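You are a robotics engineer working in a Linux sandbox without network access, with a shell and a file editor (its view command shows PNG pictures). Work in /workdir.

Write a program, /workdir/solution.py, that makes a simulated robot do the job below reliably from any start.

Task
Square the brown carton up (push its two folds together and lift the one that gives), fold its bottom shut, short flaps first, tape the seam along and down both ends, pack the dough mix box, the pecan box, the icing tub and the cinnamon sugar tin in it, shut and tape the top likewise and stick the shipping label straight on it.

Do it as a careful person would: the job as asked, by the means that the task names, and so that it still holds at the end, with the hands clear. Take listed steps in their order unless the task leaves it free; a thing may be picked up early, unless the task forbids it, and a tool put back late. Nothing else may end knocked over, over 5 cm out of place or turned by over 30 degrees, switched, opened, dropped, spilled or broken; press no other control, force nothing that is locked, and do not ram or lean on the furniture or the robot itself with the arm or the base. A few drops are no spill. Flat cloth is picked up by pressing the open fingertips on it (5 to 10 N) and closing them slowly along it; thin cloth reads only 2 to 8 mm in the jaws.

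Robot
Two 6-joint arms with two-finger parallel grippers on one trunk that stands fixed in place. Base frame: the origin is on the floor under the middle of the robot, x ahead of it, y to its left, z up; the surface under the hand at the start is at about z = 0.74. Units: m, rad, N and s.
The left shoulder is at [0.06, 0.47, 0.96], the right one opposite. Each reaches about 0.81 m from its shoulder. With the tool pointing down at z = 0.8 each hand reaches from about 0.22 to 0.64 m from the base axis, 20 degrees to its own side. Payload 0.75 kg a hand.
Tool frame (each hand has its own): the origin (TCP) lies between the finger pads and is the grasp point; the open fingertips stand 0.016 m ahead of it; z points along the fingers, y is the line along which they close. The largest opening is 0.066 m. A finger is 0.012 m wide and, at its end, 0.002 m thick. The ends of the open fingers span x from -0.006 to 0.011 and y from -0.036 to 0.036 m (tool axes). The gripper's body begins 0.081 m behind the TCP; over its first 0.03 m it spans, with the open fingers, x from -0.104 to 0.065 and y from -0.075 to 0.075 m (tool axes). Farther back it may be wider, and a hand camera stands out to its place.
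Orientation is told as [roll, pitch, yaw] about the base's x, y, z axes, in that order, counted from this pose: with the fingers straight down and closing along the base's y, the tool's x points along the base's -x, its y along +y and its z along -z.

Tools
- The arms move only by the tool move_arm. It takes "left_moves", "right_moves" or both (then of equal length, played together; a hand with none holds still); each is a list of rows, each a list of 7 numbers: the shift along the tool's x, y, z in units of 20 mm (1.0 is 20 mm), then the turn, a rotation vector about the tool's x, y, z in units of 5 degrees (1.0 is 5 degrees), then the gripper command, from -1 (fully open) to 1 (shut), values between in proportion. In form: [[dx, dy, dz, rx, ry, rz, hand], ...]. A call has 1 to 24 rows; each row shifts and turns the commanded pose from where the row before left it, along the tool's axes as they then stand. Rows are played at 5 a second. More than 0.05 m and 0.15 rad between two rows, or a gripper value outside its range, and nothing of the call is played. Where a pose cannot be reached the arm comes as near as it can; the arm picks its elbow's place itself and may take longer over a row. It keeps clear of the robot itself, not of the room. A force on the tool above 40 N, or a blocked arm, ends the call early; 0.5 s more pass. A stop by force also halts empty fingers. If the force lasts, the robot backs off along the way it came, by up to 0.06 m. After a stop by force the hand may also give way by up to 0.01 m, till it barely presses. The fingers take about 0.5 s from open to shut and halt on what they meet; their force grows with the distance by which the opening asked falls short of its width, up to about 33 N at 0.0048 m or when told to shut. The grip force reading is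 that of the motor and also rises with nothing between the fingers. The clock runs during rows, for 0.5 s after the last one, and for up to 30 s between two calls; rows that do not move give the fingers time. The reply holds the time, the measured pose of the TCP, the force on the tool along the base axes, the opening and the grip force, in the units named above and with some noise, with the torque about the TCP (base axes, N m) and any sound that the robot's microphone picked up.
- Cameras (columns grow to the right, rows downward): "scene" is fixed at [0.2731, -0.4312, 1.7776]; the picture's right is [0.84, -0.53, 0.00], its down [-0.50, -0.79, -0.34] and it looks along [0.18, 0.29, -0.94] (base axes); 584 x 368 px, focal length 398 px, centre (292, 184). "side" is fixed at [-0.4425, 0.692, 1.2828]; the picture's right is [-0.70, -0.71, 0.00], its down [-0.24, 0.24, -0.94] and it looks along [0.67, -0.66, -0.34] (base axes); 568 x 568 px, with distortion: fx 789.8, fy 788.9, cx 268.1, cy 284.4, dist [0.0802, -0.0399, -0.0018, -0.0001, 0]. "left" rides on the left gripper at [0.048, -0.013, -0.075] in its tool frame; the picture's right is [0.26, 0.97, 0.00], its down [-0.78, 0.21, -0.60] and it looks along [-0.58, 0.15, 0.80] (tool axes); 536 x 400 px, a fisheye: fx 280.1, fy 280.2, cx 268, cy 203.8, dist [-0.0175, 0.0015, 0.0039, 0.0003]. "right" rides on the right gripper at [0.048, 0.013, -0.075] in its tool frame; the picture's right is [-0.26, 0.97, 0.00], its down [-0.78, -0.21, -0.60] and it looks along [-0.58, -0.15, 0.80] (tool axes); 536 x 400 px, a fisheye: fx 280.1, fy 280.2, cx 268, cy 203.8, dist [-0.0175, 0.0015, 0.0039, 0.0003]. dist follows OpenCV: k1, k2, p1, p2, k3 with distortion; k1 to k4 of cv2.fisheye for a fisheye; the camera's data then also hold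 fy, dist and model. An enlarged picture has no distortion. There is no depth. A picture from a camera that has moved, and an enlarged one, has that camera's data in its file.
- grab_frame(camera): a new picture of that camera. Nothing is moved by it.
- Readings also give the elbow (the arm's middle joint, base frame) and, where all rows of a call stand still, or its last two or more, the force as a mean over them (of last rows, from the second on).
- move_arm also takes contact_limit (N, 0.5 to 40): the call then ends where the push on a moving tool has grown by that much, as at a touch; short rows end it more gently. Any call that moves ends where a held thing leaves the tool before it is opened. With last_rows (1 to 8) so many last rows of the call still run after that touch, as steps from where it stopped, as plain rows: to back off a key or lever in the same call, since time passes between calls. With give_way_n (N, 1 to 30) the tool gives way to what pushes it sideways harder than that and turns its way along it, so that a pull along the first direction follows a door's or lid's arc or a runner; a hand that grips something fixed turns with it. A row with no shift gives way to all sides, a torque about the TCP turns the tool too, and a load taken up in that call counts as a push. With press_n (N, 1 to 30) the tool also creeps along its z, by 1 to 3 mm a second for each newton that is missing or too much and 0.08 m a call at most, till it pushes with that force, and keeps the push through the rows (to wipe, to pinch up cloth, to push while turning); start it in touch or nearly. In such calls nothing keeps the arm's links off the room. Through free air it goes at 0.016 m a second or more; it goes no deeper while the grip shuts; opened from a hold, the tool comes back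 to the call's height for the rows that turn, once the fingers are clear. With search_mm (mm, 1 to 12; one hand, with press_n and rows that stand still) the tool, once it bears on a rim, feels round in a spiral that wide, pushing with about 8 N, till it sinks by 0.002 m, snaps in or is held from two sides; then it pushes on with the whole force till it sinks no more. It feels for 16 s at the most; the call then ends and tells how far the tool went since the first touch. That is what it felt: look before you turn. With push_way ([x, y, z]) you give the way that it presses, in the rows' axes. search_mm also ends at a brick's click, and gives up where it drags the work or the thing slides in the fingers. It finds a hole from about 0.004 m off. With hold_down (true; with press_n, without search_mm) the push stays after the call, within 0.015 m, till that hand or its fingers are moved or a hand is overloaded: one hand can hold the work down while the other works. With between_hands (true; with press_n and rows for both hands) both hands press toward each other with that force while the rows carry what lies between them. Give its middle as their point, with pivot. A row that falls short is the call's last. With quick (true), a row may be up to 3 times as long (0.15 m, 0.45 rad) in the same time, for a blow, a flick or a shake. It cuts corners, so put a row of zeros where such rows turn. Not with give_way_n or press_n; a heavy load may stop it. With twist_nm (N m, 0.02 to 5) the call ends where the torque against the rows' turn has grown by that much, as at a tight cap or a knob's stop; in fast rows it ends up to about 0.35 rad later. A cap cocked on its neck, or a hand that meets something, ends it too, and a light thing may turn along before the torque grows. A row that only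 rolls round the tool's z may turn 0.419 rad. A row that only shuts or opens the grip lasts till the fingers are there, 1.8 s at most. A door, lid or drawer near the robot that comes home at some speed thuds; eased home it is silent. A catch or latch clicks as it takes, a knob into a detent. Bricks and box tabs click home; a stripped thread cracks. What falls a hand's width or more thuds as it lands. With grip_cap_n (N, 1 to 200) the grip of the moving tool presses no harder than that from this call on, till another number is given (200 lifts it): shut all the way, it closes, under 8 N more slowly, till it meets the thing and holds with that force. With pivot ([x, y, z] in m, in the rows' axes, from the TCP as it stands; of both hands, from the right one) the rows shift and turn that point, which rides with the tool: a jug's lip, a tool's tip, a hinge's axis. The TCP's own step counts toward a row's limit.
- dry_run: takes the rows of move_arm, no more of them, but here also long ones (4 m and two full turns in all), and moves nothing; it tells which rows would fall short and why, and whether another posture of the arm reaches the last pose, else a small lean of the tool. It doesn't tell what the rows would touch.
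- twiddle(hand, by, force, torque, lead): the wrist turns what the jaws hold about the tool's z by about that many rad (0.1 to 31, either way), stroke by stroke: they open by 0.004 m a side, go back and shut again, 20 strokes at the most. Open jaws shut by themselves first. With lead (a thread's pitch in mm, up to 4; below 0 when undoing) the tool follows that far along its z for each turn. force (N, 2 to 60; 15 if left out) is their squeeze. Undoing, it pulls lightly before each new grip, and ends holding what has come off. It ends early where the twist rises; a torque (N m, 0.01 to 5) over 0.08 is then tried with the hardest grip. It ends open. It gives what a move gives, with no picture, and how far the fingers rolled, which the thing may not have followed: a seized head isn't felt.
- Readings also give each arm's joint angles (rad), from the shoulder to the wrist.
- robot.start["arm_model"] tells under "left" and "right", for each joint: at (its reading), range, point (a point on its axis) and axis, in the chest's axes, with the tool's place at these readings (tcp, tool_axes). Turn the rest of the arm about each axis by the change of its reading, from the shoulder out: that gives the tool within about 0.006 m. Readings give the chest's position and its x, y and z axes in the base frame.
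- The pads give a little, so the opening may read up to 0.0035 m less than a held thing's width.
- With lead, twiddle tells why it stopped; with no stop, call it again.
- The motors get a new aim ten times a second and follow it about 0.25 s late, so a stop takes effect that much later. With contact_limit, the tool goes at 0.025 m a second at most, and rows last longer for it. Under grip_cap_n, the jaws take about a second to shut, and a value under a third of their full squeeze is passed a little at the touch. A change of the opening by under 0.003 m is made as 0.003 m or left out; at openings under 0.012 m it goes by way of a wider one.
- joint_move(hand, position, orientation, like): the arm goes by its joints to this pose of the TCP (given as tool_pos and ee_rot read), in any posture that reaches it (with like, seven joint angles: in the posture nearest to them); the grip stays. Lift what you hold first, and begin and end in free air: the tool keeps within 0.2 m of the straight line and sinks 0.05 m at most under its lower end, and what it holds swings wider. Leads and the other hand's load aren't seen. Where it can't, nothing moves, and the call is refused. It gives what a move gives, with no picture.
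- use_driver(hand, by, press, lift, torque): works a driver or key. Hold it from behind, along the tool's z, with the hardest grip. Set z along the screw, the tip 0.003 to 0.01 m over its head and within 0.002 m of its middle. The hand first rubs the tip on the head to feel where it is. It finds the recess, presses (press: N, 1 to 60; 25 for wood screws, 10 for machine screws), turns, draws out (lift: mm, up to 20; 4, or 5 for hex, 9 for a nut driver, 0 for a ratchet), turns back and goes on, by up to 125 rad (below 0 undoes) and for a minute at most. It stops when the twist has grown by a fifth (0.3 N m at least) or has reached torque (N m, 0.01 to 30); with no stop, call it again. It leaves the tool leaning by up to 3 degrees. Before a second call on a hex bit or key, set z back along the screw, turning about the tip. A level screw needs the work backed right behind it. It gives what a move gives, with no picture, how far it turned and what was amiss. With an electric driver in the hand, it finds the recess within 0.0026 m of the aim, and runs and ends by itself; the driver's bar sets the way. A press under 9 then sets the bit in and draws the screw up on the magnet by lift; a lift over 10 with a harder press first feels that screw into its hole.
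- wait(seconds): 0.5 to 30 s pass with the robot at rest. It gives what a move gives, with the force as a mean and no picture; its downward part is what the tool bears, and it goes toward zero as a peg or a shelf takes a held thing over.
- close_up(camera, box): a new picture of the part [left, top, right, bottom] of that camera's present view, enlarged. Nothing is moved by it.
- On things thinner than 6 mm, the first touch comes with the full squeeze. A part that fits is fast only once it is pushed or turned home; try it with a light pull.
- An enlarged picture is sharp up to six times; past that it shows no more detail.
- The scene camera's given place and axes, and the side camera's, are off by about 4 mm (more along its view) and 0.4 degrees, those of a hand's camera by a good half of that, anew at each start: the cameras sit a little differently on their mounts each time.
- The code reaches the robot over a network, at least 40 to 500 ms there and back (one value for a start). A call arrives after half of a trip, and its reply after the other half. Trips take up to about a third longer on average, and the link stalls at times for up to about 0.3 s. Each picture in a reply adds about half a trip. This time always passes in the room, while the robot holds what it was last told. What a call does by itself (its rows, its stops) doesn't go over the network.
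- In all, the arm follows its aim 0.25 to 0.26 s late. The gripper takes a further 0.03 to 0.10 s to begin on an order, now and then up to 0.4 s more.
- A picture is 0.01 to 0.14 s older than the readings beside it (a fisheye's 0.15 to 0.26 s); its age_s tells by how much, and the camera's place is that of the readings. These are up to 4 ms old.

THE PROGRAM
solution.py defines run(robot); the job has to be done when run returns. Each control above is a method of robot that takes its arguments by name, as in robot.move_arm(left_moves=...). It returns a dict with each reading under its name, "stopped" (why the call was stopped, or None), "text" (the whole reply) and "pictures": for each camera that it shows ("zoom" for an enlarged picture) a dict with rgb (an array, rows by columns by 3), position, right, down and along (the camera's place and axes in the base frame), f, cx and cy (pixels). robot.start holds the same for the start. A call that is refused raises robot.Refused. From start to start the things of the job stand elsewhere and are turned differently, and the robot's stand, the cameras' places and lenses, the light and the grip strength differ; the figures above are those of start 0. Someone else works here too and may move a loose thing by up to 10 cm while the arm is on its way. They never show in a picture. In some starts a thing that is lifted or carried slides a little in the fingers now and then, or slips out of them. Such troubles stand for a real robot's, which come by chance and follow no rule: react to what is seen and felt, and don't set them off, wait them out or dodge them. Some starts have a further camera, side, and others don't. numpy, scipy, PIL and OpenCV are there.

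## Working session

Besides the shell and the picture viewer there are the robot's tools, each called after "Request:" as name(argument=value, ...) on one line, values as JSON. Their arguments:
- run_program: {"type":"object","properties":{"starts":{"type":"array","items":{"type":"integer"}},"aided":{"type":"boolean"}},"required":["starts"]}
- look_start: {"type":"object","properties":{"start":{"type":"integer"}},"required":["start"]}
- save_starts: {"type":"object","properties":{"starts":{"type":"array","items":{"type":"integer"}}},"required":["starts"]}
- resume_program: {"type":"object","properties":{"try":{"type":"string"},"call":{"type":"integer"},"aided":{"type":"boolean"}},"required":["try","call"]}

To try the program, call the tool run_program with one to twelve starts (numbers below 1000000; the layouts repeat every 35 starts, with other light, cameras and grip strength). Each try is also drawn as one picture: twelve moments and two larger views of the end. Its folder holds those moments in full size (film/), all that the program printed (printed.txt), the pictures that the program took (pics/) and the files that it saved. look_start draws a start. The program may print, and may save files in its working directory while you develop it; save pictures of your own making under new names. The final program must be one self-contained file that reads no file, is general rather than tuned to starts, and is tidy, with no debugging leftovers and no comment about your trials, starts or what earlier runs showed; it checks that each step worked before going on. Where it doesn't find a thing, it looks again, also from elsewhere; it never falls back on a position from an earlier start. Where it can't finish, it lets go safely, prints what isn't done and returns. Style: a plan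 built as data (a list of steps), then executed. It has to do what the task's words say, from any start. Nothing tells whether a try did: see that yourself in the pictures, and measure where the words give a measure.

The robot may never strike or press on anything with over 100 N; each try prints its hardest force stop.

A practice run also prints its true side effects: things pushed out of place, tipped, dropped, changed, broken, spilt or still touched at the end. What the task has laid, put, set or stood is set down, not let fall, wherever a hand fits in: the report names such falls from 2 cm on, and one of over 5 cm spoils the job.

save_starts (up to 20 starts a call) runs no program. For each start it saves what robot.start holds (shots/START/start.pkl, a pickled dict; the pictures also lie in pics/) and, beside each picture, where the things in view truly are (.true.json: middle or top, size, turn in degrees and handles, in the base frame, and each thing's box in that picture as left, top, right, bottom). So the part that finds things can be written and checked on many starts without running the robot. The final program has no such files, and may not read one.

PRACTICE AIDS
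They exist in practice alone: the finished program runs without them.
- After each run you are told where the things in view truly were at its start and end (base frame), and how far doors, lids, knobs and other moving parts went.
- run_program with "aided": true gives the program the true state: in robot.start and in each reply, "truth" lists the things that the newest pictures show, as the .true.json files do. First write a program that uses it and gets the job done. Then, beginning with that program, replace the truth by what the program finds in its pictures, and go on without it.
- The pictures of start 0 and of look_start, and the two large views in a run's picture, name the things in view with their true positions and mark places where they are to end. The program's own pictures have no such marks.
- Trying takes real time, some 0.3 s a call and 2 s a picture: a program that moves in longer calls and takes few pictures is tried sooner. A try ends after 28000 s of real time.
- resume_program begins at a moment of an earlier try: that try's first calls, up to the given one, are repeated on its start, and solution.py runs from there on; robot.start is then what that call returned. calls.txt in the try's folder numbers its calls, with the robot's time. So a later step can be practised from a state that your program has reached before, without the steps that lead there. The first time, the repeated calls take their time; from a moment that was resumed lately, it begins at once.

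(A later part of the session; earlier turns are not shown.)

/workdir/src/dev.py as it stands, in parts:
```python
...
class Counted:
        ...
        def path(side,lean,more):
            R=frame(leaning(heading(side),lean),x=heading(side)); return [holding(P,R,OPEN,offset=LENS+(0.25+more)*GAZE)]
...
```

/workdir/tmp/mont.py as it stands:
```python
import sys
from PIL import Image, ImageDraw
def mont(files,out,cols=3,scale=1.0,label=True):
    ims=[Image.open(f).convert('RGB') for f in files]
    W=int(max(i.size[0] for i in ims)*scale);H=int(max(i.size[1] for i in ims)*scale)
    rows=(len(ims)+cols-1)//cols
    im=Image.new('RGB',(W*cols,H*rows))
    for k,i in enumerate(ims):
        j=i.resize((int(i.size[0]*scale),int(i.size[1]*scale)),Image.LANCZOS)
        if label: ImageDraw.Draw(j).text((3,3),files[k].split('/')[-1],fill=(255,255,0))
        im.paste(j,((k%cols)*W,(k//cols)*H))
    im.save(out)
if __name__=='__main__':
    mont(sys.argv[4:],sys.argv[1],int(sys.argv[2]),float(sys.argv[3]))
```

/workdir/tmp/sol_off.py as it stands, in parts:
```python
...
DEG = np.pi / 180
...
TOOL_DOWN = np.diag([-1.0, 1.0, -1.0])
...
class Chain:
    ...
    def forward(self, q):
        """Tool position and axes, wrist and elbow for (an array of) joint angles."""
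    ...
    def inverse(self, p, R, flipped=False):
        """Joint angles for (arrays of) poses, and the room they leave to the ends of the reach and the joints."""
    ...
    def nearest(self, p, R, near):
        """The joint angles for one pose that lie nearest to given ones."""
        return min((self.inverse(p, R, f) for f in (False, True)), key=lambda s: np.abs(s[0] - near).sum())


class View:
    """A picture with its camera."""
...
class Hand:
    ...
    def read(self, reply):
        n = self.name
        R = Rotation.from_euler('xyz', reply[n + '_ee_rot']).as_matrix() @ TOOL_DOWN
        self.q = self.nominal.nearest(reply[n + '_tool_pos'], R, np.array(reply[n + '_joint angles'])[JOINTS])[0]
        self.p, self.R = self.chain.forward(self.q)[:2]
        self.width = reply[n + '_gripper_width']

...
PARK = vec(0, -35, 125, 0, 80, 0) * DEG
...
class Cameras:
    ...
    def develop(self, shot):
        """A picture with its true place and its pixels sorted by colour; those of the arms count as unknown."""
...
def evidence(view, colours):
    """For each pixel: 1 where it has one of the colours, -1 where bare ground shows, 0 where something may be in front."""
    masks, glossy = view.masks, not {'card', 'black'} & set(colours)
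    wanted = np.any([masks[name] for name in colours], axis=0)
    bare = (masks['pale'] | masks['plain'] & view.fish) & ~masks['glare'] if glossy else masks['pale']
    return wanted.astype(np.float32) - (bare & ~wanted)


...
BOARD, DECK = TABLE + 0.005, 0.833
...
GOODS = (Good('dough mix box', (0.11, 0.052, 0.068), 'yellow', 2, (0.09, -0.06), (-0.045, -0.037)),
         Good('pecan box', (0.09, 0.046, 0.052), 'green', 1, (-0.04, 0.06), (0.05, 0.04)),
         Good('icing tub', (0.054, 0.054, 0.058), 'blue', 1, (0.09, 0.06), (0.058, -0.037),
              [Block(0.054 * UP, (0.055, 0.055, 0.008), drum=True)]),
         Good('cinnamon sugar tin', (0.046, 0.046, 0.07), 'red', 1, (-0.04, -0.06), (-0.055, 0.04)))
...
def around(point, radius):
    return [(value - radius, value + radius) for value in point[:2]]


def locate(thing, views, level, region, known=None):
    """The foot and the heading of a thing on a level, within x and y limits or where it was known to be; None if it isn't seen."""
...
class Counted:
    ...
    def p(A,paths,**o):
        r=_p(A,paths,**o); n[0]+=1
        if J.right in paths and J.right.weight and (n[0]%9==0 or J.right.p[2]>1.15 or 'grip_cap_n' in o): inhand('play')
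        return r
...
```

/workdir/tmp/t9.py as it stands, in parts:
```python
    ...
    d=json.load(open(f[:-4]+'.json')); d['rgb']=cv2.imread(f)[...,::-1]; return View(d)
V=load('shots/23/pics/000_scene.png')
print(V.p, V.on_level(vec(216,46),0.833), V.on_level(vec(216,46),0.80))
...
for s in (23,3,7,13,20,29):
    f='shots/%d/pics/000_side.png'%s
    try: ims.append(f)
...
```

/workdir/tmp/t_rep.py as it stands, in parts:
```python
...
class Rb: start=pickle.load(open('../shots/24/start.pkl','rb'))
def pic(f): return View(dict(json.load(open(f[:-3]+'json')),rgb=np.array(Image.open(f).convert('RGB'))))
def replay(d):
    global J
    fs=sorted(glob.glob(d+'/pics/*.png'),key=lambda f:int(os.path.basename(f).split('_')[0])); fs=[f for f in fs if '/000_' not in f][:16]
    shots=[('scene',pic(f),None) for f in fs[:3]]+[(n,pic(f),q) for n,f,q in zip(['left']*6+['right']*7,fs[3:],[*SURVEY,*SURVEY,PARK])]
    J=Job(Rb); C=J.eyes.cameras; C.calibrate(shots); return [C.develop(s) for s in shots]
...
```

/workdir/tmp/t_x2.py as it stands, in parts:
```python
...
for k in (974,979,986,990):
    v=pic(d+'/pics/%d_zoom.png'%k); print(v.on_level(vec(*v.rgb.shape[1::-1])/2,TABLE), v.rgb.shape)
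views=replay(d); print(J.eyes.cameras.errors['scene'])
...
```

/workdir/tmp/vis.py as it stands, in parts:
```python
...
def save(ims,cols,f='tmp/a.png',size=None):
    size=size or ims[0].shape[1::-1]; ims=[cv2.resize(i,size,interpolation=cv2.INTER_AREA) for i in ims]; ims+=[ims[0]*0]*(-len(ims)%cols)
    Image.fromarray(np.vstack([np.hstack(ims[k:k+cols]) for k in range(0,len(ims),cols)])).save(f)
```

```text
truly, at the start (base frame, m): brown carton middle [0.507, -0.198, 0.742], turned -72.0 degrees; dough mix box middle [0.53, 0.149, 0.779], turned -88.0 degrees; brown carton inside top [0.46, -0.214, 0.828], turned -72.0 degrees; pecan box middle [0.436, 0.056, 0.771], turned -88.0 degrees; icing tub middle [0.441, 0.176, 0.774], turned -91.0 degrees; cinnamon sugar tin middle [0.528, 0.034, 0.78], turned -91.0 degrees; shipping label middle [0.645, 0.08, 0.815], turned -95.0 degrees; brown carton left bottom flap middle [0.406, -0.195, 0.749], turned to 0.0 degrees (shut 90.0, open 0.0); brown carton front bottom flap middle [0.413, -0.229, 0.742], turned to 0.0 degrees (shut 90.0, open 0.0); brown carton left wall middle [0.496, -0.165, 0.749], turned to 2.0 degrees (shut 90.0, open 0.0); packing board middle [0.484, 0.107, 0.742], turned -91.0 degrees; brown carton back bottom flap middle [0.466, -0.39, 0.752], turned to 0.0 degrees (shut 90.0, open 0.0); brown carton back wall middle [0.56, -0.359, 0.752], turned to 178.0 degrees (shut 90.0, open 0.0); brown carton right bottom flap middle [0.481, -0.423, 0.745], turned to -0.0 degrees (shut 90.0, open 0.0); brown carton left top flap middle [0.586, -0.135, 0.749], turned to 0.0 degrees (shut 90.0, open 0.0); brown carton front top flap middle [0.601, -0.167, 0.742], turned to 0.0 degrees (shut 90.0,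 open 0.0)
truly, at the end (base frame, m): brown carton middle [0.518, -0.117, 0.797], turned -49.0 degrees; dough mix box middle [0.453, -0.24, 0.781], turned 134.0 degrees; brown carton inside top [0.453, -0.174, 0.748], turned -49.0 degrees; pecan box middle [0.449, -0.109, 0.773], turned 133.0 degrees; icing tub middle [0.388, -0.154, 0.776], turned 132.0 degrees; cinnamon sugar tin middle [0.515, -0.196, 0.782], turned -50.0 degrees; shipping label middle [0.423, -0.195, 0.855], turned -138.0 degrees; brown carton back top flap middle [0.417, -0.199, 0.853], turned to 90.1 degrees (shut 90.0, open 0.0); brown carton back wall middle [0.384, -0.228, 0.797], turned to 88.4 degrees (shut 90.0, open 0.0); brown carton right top flap middle [0.504, -0.231, 0.849], turned to 89.9 degrees (shut 90.0, open 0.0); brown carton right wall middle [0.531, -0.264, 0.797], turned to 91.6 degrees (shut 90.0, open 0.0); brown carton left top flap middle [0.398, -0.114, 0.849], turned to 89.9 degrees (shut 90.0, open 0.0); brown carton back bottom flap middle [0.417, -0.199, 0.742], turned to 90.0 degrees (shut 90.0, open 0.0); brown carton front top flap middle [0.485, -0.145, 0.853], turned to 90.2 degrees (shut 90.0, open 0.0); brown carton right bottom flap middle [0.504, -0.231, 0.745], turned to 89.7 degrees (shut 90.0, open 0.0)
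truly, parts that move: brown carton left bottom flap turns from 90 (shut) to 0 (open) degrees: 0 at the start, 0 to 102.1 on the way, 89.7 at the end; brown carton front bottom flap turns from 90 (shut) to 0 (open) degrees: 0 at the start, -0.8 to 90.3 on the way, 90 at the end; brown carton left wall turns from 90 (shut) to 0 (open) degrees: 2 at the start, 2 to 135 on the way, 91.6 at the end; brown carton back bottom flap turns from 90 (shut) to 0 (open) degrees: 0 at the start, -16.6 to 90.3 on the way, 90 at the end; brown carton back wall turns from 90 (shut) to 0 (open) degrees: 178 at the start, 45 to 178 on the way, 88.4 at the end; brown carton right bottom flap turns from 90 (shut) to 0 (open) degrees: -0 at the start, -0 to 105.4 on the way, 89.7 at the end; brown carton left top flap turns from 90 (shut) to 0 (open) degrees: 0 at the start, 0 to 99.1 on the way, 89.9 at the end; brown carton front top flap turns from 90 (shut) to 0 (open) degrees: 0 at the start, -43.2 to 90.3 on the way, 90.2 at the end
Setback: the right arm refuses every route.
Setback: the right arm refuses every route.
Setback: the right hand has no free way within its reach.
Setback: the right hand has no free way within its reach.
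Setback: the right hand has no free way within its reach.
The carton is packed, taped and labelled.

start 279: the program ran to its end; ended at 1348 s after 956 calls; force stops 0; side effects: none; picture: runs/135_start279/film.png
truly, at the start (base frame, m): brown carton middle [0.46, -0.224, 0.742], turned -85.0 degrees; dough mix box middle [0.345, 0.136, 0.779], turned 6.0 degrees; brown carton inside top [0.411, -0.227, 0.828], turned -85.0 degrees; pecan box middle [0.444, 0.049, 0.771], turned 6.0 degrees; icing tub middle [0.324, 0.045, 0.774], turned 3.0 degrees; cinnamon sugar tin middle [0.459, 0.141, 0.78], turned 3.0 degrees; shipping label middle [0.579, 0.113, 0.815], turned -114.0 degrees; packing board middle [0.39, 0.092, 0.742], turned 3.0 degrees; label feeder middle [0.603, 0.103, 0.777], turned -114.0 degrees; brown carton left bottom flap middle [0.363, -0.196, 0.749], turned to 0.0 degrees (shut 90.0, open 0.0); brown carton front bottom flap middle [0.361, -0.231, 0.742], turned to 0.0 degrees (shut 90.0, open 0.0); brown carton left wall middle [0.457, -0.189, 0.749], turned to 2.0 degrees (shut 90.0, open 0.0); brown carton back bottom flap middle [0.375, -0.401, 0.752], turned to 0.0 degrees (shut 90.0, open 0.0); brown carton left top flap middle [0.552, -0.181, 0.749], turned to 0.0 degrees (shut 90.0, open 0.0); brown carton right bottom flap middle [0.382, -0.435, 0.745], turned to -0.0 degrees (shut 90.0, open 0.0); brown carton back wall middle [0.473, -0.393, 0.752], turned to 178.0 degrees (shut 90.0, open 0.0)
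truly, at the end (base frame, m): brown carton middle [0.449, -0.114, 0.797], turned -43.0 degrees; dough mix box middle [0.394, -0.242, 0.781], turned -42.0 degrees; brown carton inside top [0.391, -0.178, 0.748], turned -43.0 degrees; pecan box middle [0.379, -0.116, 0.773], turned -42.0 degrees; icing tub middle [0.323, -0.165, 0.776], turned -71.0 degrees; cinnamon sugar tin middle [0.452, -0.189, 0.782], turned 50.0 degrees; shipping label middle [0.361, -0.203, 0.855], turned -132.0 degrees; brown carton back top flap middle [0.358, -0.208, 0.853], turned to 90.1 degrees (shut 90.0, open 0.0); brown carton back wall middle [0.329, -0.24, 0.797], turned to 88.7 degrees (shut 90.0, open 0.0); brown carton right top flap middle [0.448, -0.229, 0.849], turned to 89.9 degrees (shut 90.0, open 0.0); brown carton right wall middle [0.479, -0.26, 0.797], turned to 91.3 degrees (shut 90.0, open 0.0); brown carton left top flap middle [0.33, -0.125, 0.849], turned to 89.9 degrees (shut 90.0, open 0.0); brown carton front top flap middle [0.42, -0.146, 0.853], turned to 90.2 degrees (shut 90.0, open 0.0); brown carton back bottom flap middle [0.358, -0.208, 0.742], turned to 90.0 degrees (shut 90.0, open 0.0); brown carton right bottom flap middle [0.448, -0.229, 0.745], turned to 89.7 degrees (shut 90.0, open 0.0); red tape gun middle [0.537, -0.651, 0.769], turned -3.0 degrees
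truly, parts that move: brown carton left bottom flap turns from 90 (shut) to 0 (open) degrees: 0 at the start, 0 to 102.7 on the way, 89.7 at the end; brown carton front bottom flap turns from 90 (shut) to 0 (open) degrees: 0 at the start, -1.4 to 90.3 on the way, 90 at the end; brown carton left wall turns from 90 (shut) to 0 (open) degrees: 2 at the start, 2 to 135 on the way, 91.3 at the end; brown carton back bottom flap turns from 90 (shut) to 0 (open) degrees: 0 at the start, -16.3 to 90.3 on the way, 90 at the end; brown carton left top flap turns from 90 (shut) to 0 (open) degrees: 0 at the start, 0 to 104.3 on the way, 89.9 at the end; brown carton right bottom flap turns from 90 (shut) to 0 (open) degrees: -0 at the start, -0 to 98.7 on the way, 89.7 at the end; brown carton back wall turns from 90 (shut) to 0 (open) degrees: 178 at the start, 45 to 178 on the way, 88.7 at the end; brown carton right wall turns from 90 (shut) to 0 (open) degrees: 2 at the start, 2 to 135 on the way, 91.3 at the end
The carton is packed, taped and labelled.
```

```bash
cd /workdir; python3 - <<'P'
import glob,os
fs=[]
for d in sorted(glob.glob('runs/135_*')):
    z=sorted(glob.glob(d+'/pics/*_zoom.png'),key=lambda f:int(os.path.basename(f).split('_')[0]))
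    if z: fs.append(z[-1])
os.system('python3 tmp/mont.py tmp/a.png 5 0.55 '+' '.join(fs)); print(fs)
P
```

```text
['runs/135_start248/pics/1188_zoom.png', 'runs/135_start250/pics/1045_zoom.png', 'runs/135_start253/pics/999_zoom.png', 'runs/135_start256/pics/866_zoom.png', 'runs/135_start260/pics/1019_zoom.png', 'runs/135_start262/pics/1230_zoom.png', 'runs/135_start269/pics/957_zoom.png', 'runs/135_start270/pics/1072_zoom.png', 'runs/135_start271/pics/1085_zoom.png', 'runs/135_start273/pics/1077_zoom.png', 'runs/135_start275/pics/1178_zoom.png', 'runs/135_start279/pics/1011_zoom.png']
```

View /workdir/tmp/a.png

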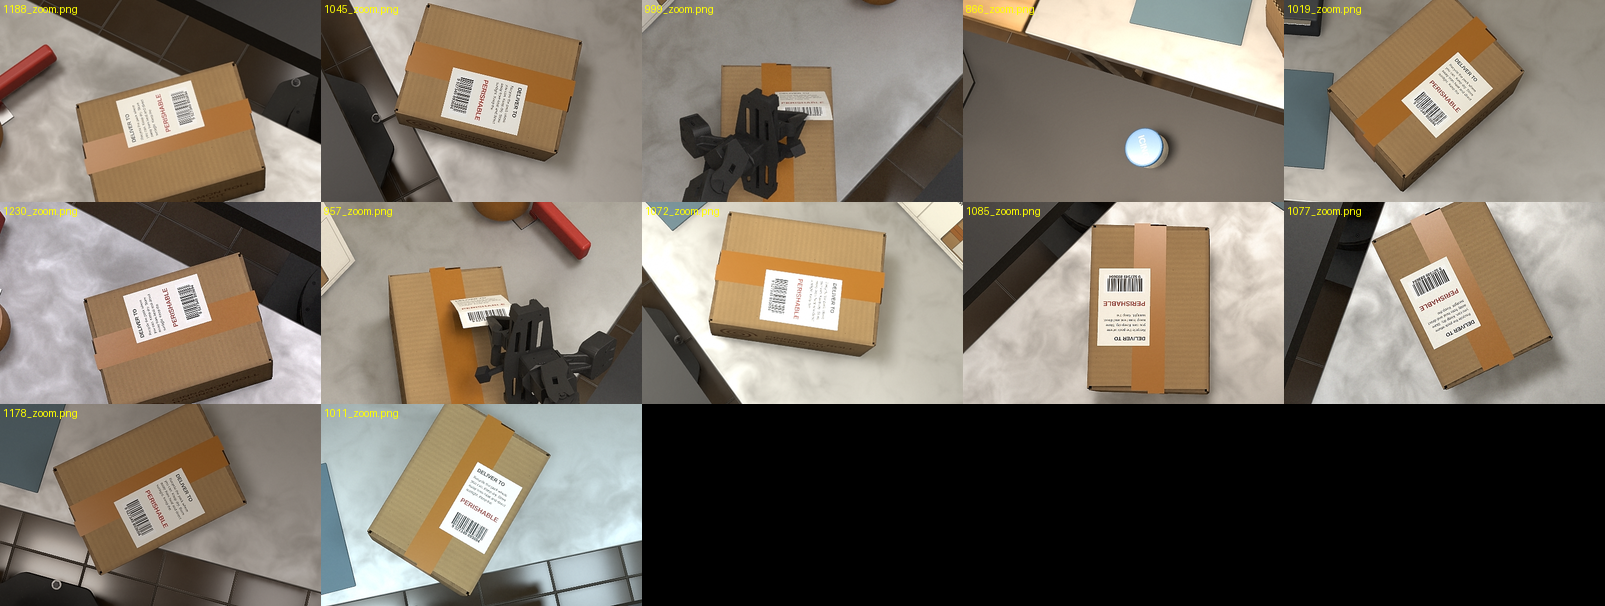

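View /workdir/runs/135_start262/film.png

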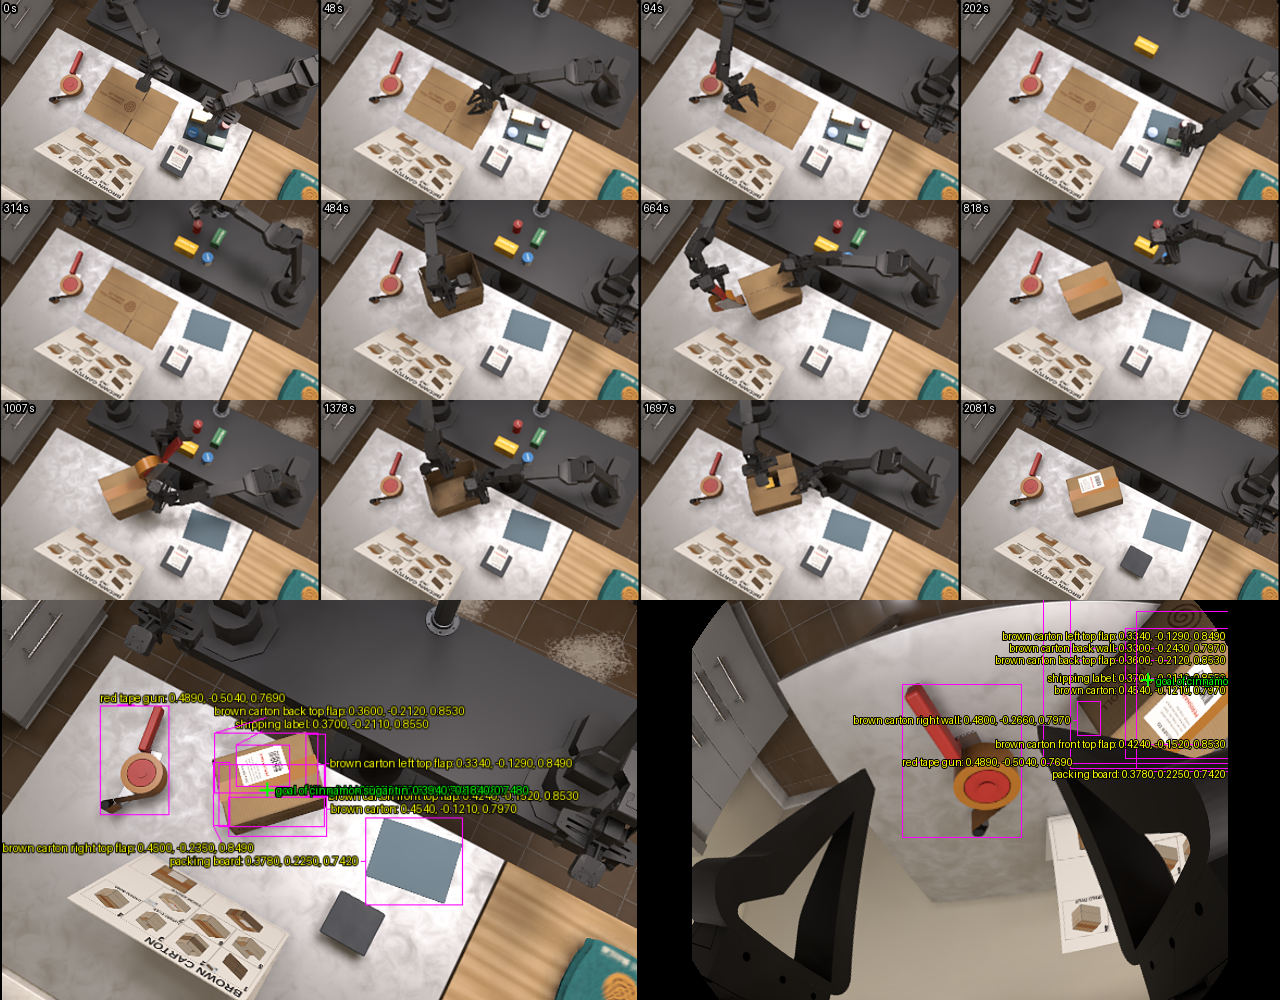

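```bash
cd /workdir; for s in 253 269; do ls runs/135_start$s; cat runs/135_start$s/printed.txt; tail -12 runs/135_start$s/calls.txt; ls runs/135_start$s/pics | sort -n | grep png | tail -8 | tr '\n' ' '; ls -l --time-style=full-iso runs/135_start$s/pics | sort -k7 | tail -1; done; for s in 250 260 279 262; do ls -l --time-style=full-iso runs/135_start$s/pics | sort -k7 | tail -1; done
```

```text
pics
printed.txt
solution.py
965_zoom.png 970_left.png 974_right.png 979_left.png 980_zoom.png 994_zoom.png 996_right.png 999_zoom.png -rw-r--r-- 1 agent agent 302500 1970-01-01 00:00:00.000000000 +0000 999_zoom.png
pics
printed.txt
solution.py
Setback: the right arm was stopped on its way: stopped (right hand): the force on the tool passed its limit at 40 N (the readings are from after the stop); the commanded pose is now the measured one.
927_zoom.png 931_left.png 934_right.png 939_left.png 940_zoom.png 950_zoom.png 952_right.png 957_zoom.png -rw-r--r-- 1 agent agent 293766 1970-01-01 00:00:00.000000000 +0000 957_zoom.png
-rw-r--r-- 1 agent agent 270346 1970-01-01 00:00:00.000000000 +0000 996_zoom.png
-rw-r--r-- 1 agent agent 282530 1970-01-01 00:00:00.000000000 +0000 980_left.png
-rw-r--r-- 1 agent agent 285864 1970-01-01 00:00:00.000000000 +0000 976_left.png
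-rw-r--r-- 1 agent agent 303533 1970-01-01 00:00:00.000000000 +0000 995_right.pngtail: cannot open 'runs/135_start253/calls.txt' for reading: No such file or directory
tail: cannot open 'runs/135_start269/calls.txt' for reading: No such file or directory
```

```bash
cd /workdir; python3 tmp/mont.py tmp/a.png 4 0.68 runs/135_start253/pics/{980_zoom,994_zoom,996_right,999_zoom}.png runs/135_start269/pics/{940_zoom,950_zoom,952_right,957_zoom}.png $(ls runs/135_start250/pics/*.png | sort -t/ -k4 -n | tail -12 | head -8); ls runs/135_start250/pics/*.png | sort -t/ -k4 -n | tail -14 | xargs -n1 basename | tr '\n' ' '; grep -l 'could not run' -r runs/*/printed.txt | head; ls runs | grep -v 135 | while read d; do [ -f runs/$d/calls.txt ] || echo $d; done
```

```text
951_zoom.png 956_left.png 959_right.png 965_left.png 966_zoom.png 980_zoom.png 982_right.png 987_zoom.png 996_zoom.png 1001_left.png 1004_right.png 1009_zoom.png 1011_left.png 1045_zoom.png 013_start24
109b
```

View /workdir/tmp/a.png

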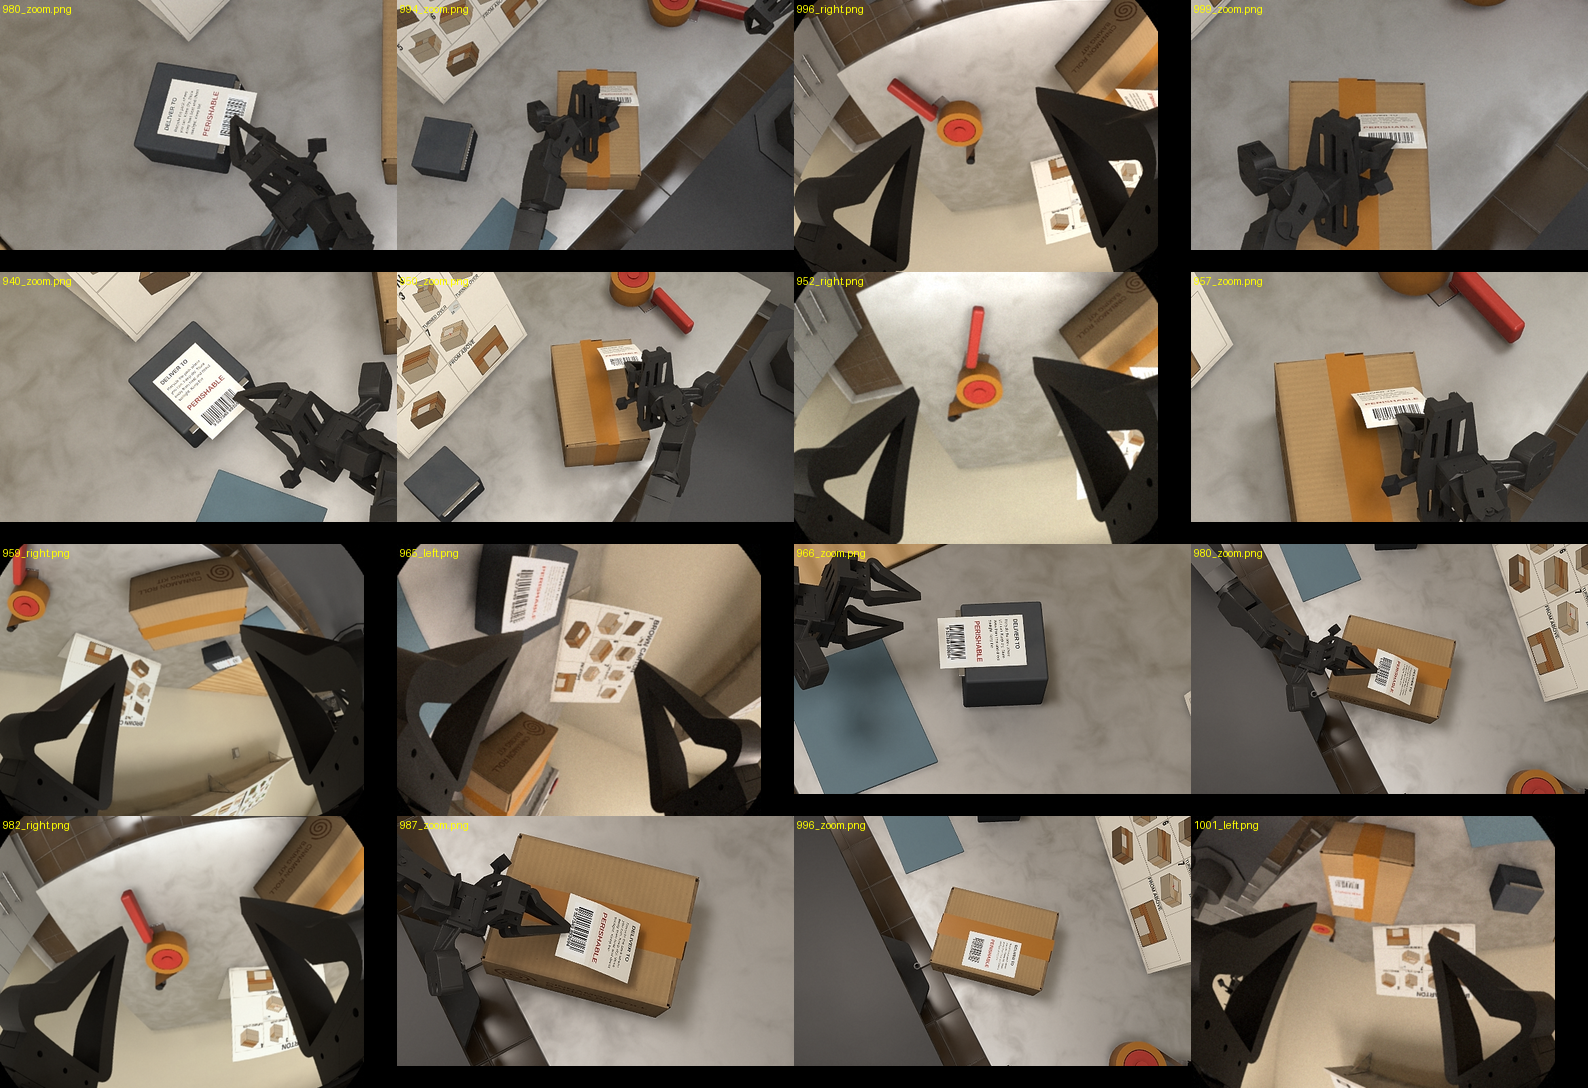

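```bash
cd /workdir; for s in 269 260 256 275; do echo "== $s"; ls runs/135_start$s/pics | grep png | sort -n | sed 's/_zoom.png/z/;s/_left.png/l/;s/_right.png/r/;s/_scene.png/s/;s/_side.png//' | tr '\n' ' '; echo; done; grep -h -A1 '^label' runs/134*/log.txt | grep '^label' ; for d in runs/134*; do sed -n '/== 19/,/== 20/p' $d/log.txt | grep '^approach' | head -1; done; cat tmp/t_rep.py tmp/t_x.py
```

```text
== 269
000l 000r 000s 000 006z 007z 008z 012l 018l 027l 033l 039l 047l 056r 062r 071r 077r 083r 090r 097r 102l 103z 130l 131z 157l 158z 185l 186z 215z 219l 222r 228z 230r 279z 283l 287r 291z 293l 295r 313z 317l 321r 325z 327l 329r 340z 344l 372z 376r 380r 381z 479r 480z 484z 491l 494r 501z 503l 505r 515z 522l 526r 537z 539l 541r 555z 561l 565r 569z 571l 574r 592z 596l 599r 607z 609r 620z 625l 629r 637r 638z 646z 648l 665r 666z 675z 677l 694r 695z 705z 707l 723r 724z 733z 735l 750z 754l 757r 762z 764l 766r 776z 781l 808z 813r 817r 818z 908z 913l 921r 922z 927z 931l 934r 939l 940z 950z 952r 957z 
== 260
000l 000r 000s 000 007z 008z 009z 013l 019l 028l 034l 040l 047l 057r 063r 071r 078r 084r 091r 098r 103l 104z 132l 133z 158l 159z 184l 185z 213z 219l 223r 229z 231l 233r 288z 293l 297r 304z 306l 308r 327z 333l 337r 342z 344l 346r 357z 361l 389z 393r 398r 399z 490r 491z 495z 501l 504r 511z 513l 515r 528z 535l 539r 547z 549l 551r 565z 571l 575r 579z 581l 583r 602z 607l 610r 617z 619r 630z 635l 639r 647r 648z 656z 658l 676r 677z 690z 692l 709r 710z 720z 722l 739r 740z 749z 751l 770z 774l 777r 781z 783l 785r 795z 800l 827z 832r 836r 837z 924r 925z 929z 934l 937r 941l 942z 951z 953r 955z 965z 970l 973r 978z 980l 1019z 
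== 256
000l 000r 000s 000 007z 008z 009z 014l 020l 029l 035l 041l 049l 059r 065r 074r 080r 086r 094r 101r 106l 107z 132l 133z 159l 160z 185l 186z 216z 220l 223r 229z 231r 290z 295l 299r 305z 308l 310r 316z 321l 325r 332z 334l 336r 342z 348l 352r 377z 383l 386r 391z 393l 395r 406z 410l 438z 442r 446r 447z 544r 545z 549z 554l 558r 564z 566l 568r 579z 584l 589r 597z 599l 601r 615z 620l 624r 628z 630l 632r 650z 654l 657r 663z 665r 677z 682l 686r 693r 694z 696r 697z 699r 700z 704r 705z 715z 718l 736r 737z 746z 750l 753r 759r 760z 762r 763z 765r 766z 770r 771z 778z 782l 785r 790r 791z 793r 794z 796r 797z 801r 802z 810z 814l 817r 822r 823z 825r 826z 828r 829z 833r 834z 841z 845l 848r 854r 855z 857r 858z 860r 861z 865r 866z 
== 275
000l 000r 000s 000 007z 008z 009z 014l 020l 029l 035l 041l 049l 059r 065r 073r 080r 086r 094r 101r 107l 108z 136l 137z 166l 167z 192l 193z 223z 229l 232r 236z 238l 241r 272z 277l 281r 286z 288l 290r 339z 344l 347r 374z 379l 382r 408z 413l 416r 421z 423l 425r 444z 449l 452r 457z 460l 462r 471z 475l 503z 507r 512r 513z 611r 612z 617z 622l 625r 631z 635l 638r 643z 647l 650r 655z 659l 662r 670z 672l 674r 687z 692l 696r 705z 707l 709r 722z 727l 732r 736z 738l 740r 757z 761l 764r 771z 773r 784z 789l 793r 800r 801z 812z 814l 831r 832z 840z 842l 857r 858z 869z 871l 888r 889z 899z 901l 915z 919l 922r 927z 929l 931r 942z 946l 975z 979r 984r 985z 1083r 1084z 1089z 1094l 1097r 1102l 1103z 1118z 1120r 1123z 1133z 1138l 1141r 1146z 1148l 1178z 
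label l (0,1,20) m3.98
label l (0,1,20) m3.98
label l (-36,-1,30) m3.32
label l (0,1,40) m3.84
label l (0,1,20) m3.98
label l (0,1,20) m3.98
label l (0,1,30) m3.65
label l (12,1,20) m3.92
label l (12,1,20) m3.54
label l (0,1,40) m3.47
approach l (0,1,25) m1.98
approach l (0,1,25) m1.97
approach l (-36,-1,40) m1.69
approach l (0,1,25) m1.98
approach l (0,1,25) m1.98
approach l (0,1,25) m1.98
approach l (0,1,25) m1.99
approach l (12,1,25) m1.98
approach l (12,1,25) m1.59
approach l (0,1,25) m1.99
# replays the survey of a run from its pictures:  python3 tmp/t_rep.py RUNDIR...
import os,glob,sys,json,pickle
from PIL import Image
dirs=[os.path.abspath(d) for d in sys.argv[1:]]
os.chdir('/workdir/tmp'); exec(open('sol_off.py').read())
def log(*a): print(*a)
class Rb: start=pickle.load(open('../shots/24/start.pkl','rb'))
def pic(f): return View(dict(json.load(open(f[:-3]+'json')),rgb=np.array(Image.open(f).convert('RGB'))))
def replay(d):
    global J
    fs=sorted(glob.glob(d+'/pics/*.png'),key=lambda f:int(os.path.basename(f).split('_')[0])); fs=[f for f in fs if '/000_' not in f][:16]
    shots=[('scene',pic(f),None) for f in fs[:3]]+[(n,pic(f),q) for n,f,q in zip(['left']*6+['right']*7,fs[3:],[*SURVEY,*SURVEY,PARK])]
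    J=Job(Rb); C=J.eyes.cameras; C.calibrate(shots); return [C.develop(s) for s in shots]
if __name__=='__main__':
  for d in dirs:
    views=replay(d); print(d, {k:np.round(v[:6]/DEG,1) for k,v in J.eyes.cameras.errors.items() if k!='scene'})
    grid, pale = votes(views, ('pale', 'card'), TABLE, ((0.15, 0.45), (-0.6, 0.4))); print('edge',grid[0, 3 + np.argmax(pale.mean(0)[6:] - pale.mean(0)[:-6]), 0])
    for th in (FLAT,GUN,FEEDER,*GOODS): print(th.name,locate(th,views,*th.grounds[0]))
import sys; sys.argv=['x']; __name__='m'
exec(open('/workdir/tmp/t_rep.py').read())
d='/workdir/runs/133_start215'; views=replay(d); C=J.eyes.cameras
def hand_view(f,n):
    v=pic(f); M=View(Rb.start['pictures'][n]); h=C.hands[n]; p0,R0=h.nominal.forward(h.nominal.nearest(Rb.start[n+'_tool_pos'],TOOL_DOWN,PARK)[0])[:2]
    R=v.R@M.R.T@R0; p=v.p-R@(R0.T@(M.p-p0)); h.q=h.nominal.nearest(p,R,PARK)[0]; return C.develop((n,v,h.q))
foot=vec(0.5913,0.1642,0.74); J.right.q=PARK
vs=[hand_view(d+'/pics/973_left.png','left'),C.develop(('scene',pic(d+'/pics/974_zoom.png'),None))]
_fit=fit
def fit(*a,**k):
    r=_fit(*a,**k); print('     ',np.round(r[0],3),np.round(r[1:],2)); return r
for dx,dy in ((0,0),(0.05,0),(0,0.1),(-0.07,-0.07),(0.07,0.07)):
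    f=foot+(dx,dy,0); print(locate(FEEDER,vs,TABLE,around(f,0.12),(f,-23.8)))
grid,c=votes(vs, FEEDER.colours, TABLE+0.06, ((0.35,0.82),(-0.05,0.42)))
n=int(0.58*0.118/PITCH); r = PITCH * np.hypot(*np.mgrid[-n:n + 1, -n:n + 1]); score = cv2.GaussianBlur(cv2.filter2D(c, -1, np.where(r < 0.032, -3.0, r < 0.0684)),(0,0),1+n/4)
nm=lambda a:cv2.cvtColor(cv2.resize((255*(a-a.min())/np.ptp(a)).astype(np.uint8),(368,368)),cv2.COLOR_GRAY2RGB)
v=vs[1]; e=evidence(v,FEEDER.colours); im=v.rgb.copy(); im[e>0]=(im[e>0]*0.5+(0,120,0)); im[e<0]=im[e<0]*0.6+(90,0,0)
Image.fromarray(np.hstack([nm(c),nm(score),im])).save('/workdir/tmp/a.png')
```

```bash
cd /workdir; python3 tmp/mont.py tmp/a.png 4 0.68 runs/135_start256/pics/{693_right,694_zoom,704_right,705_zoom,736_right,737_zoom,759_right,760_zoom,762_right,765_right,770_right,771_zoom}.png; grep -h -B0 '^gun r' runs/124_start58/log.txt runs/129_start145/log.txt runs/134_start239/log.txt | tr '\n' ' '; echo; grep -h '^gun r' runs/134*/log.txt | cut -d' ' -f3 | sort | uniq -c
```

```text
gun r (0,0,5) m1.94 -- gun r (-7,-6,15) m1.79 -- gun r (-7,-6,15) m1.79 -- gun r (0,0,15) m2.00 -- gun r (0,0,15) m2.00 -- gun r (0,0,15) m2.00 
      1 (-7,-6,15)
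      1 (-7,0,15)
     16 (0,0,15)
      3 (0,0,5)
      1 (7,0,5)
```

View /workdir/tmp/a.png

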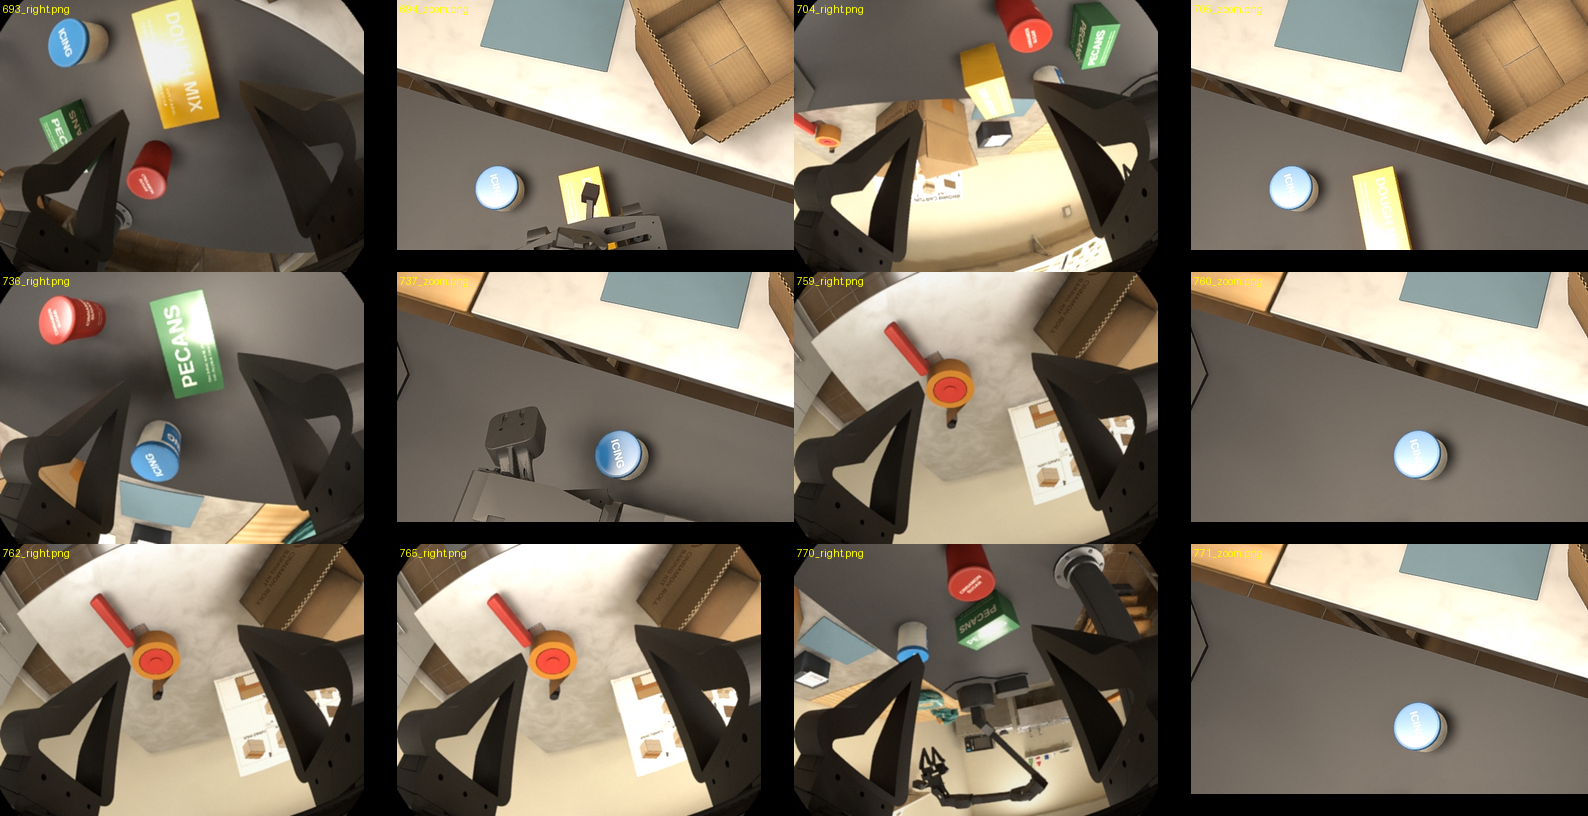

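```bash
cd /workdir; cat > tmp/t_x.py <<'P'
import sys; sys.argv=['x']; __name__='m'
exec(open('/workdir/tmp/t_rep.py').read())
d='/workdir/runs/135_start256'; views=replay(d); C=J.eyes.cameras
def hand_view(f,n):
    v=pic(f); M=View(Rb.start['pictures'][n]); h=C.hands[n]; p0,R0=h.nominal.forward(h.nominal.nearest(Rb.start[n+'_tool_pos'],TOOL_DOWN,PARK)[0])[:2]
    R=v.R@M.R.T@R0; p=v.p-R@(R0.T@(M.p-p0)); qs=[h.nominal.inverse(p[None],R[None],fl) for fl in (0,1)]; print('   q',[(np.round(q[0][0]/DEG).astype(int),round(q[1][0],2)) for q in qs]); h.q=max(qs,key=lambda q:q[1][0])[0][0]; return C.develop((n,v,h.q))
J.left.q=PARK
_fit=fit
def fit(*a,**k):
    r=_fit(*a,**k); print('     ',np.round(r[0],3),np.round(r[1:],2)); return r
ims=[]
for n,g,yaw in ((693,0,50),(704,0,50),(736,1,-150),(770,1,-150),(801,1,-150)):
    G=GOODS[g]; print(n,G.name); vs=[hand_view(d+'/pics/%d_right.png'%n,'right'),C.develop(('scene',pic(d+'/pics/%d_zoom.png'%(n+1)),None))]
    print(locate(G,vs,DECK,around(G.waiting,0.12),(G.waiting,yaw)))
    v=vs[0]; e=evidence(v,G.colours); im=v.rgb.copy(); im[e>0]=(im[e>0]*0.5+(0,120,0)); im[e<0]=im[e<0]*0.6+(90,0,0); ims.append(im)
Image.fromarray(np.hstack(ims[:4])).resize((1608,300)).save('/workdir/tmp/a.png')
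P
python3 tmp/t_x.py
```

```text
calib 2438 0.9339622641509434 0.16513310692794417
693 dough mix box
   q [(array([  95,    6,  100,  -16,   71, -113]), np.float64(0.97)), (array([ 95,   6, 100, 164, -71,  67]), np.float64(0.2))]
      [ 0.092 -0.057 29.1  ] [0.26 0.22 0.  ]
      [ 0.091 -0.057 28.8  ] [0.29 0.2  0.  ]
   dough mix box [ 0.091  -0.0572 28.8   ] 0.29 0.20
None
704 dough mix box
   q [(array([129,   3, 105, -40,  83, 110]), np.float64(0.75)), (array([129,   3, 105, 140, -83, -70]), np.float64(0.39))]
      [ 0.093 -0.057 28.1  ] [0.46 0.08 0.  ]
      [ 0.093 -0.057 28.4  ] [0.48 0.08 0.  ]
   dough mix box [ 0.0928 -0.0572 28.4   ] 0.48 0.08
(array([ 0.0928, -0.0572,  0.833 ]), np.float64(28.4))
736 pecan box
   q [(array([ 96,  48,  36,   6, 102,  66]), np.float64(0.21)), (array([  96,   48,   36, -174, -102, -114]), np.float64(0.02))]
      [-0.038  0.067 30.   ] [0.67 0.07 0.  ]
      [  -0.038    0.067 -149.7  ] [0.67 0.07 0.  ]
(array([-0.0383,  0.0668,  0.833 ]), np.float64(-149.70000000000002))
770 pecan box
   q [(array([111, -13, 124, -23,  38,  31]), np.float64(0.95)), (array([ 111,  -13,  124,  157,  -38, -149]), np.float64(0.32))]
      [-0.036  0.066 33.8  ] [0.66 0.14 0.  ]
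      [  -0.037    0.066 -146.4  ] [0.66 0.13 0.  ]
(array([-0.0366,  0.0663,  0.833 ]), np.float64(-146.40000000000003))
801 pecan box
   q [(array([112, -14, 124, -23,  38,  31]), np.float64(0.94)), (array([ 112,  -14,  124,  157,  -38, -149]), np.float64(0.32))]
      [-0.036  0.066 33.8  ] [0.66 0.13 0.  ]
      [  -0.037    0.066 -147.2  ] [0.67 0.13 0.  ]
(array([-0.0366,  0.0656,  0.833 ]), np.float64(-147.2))
```

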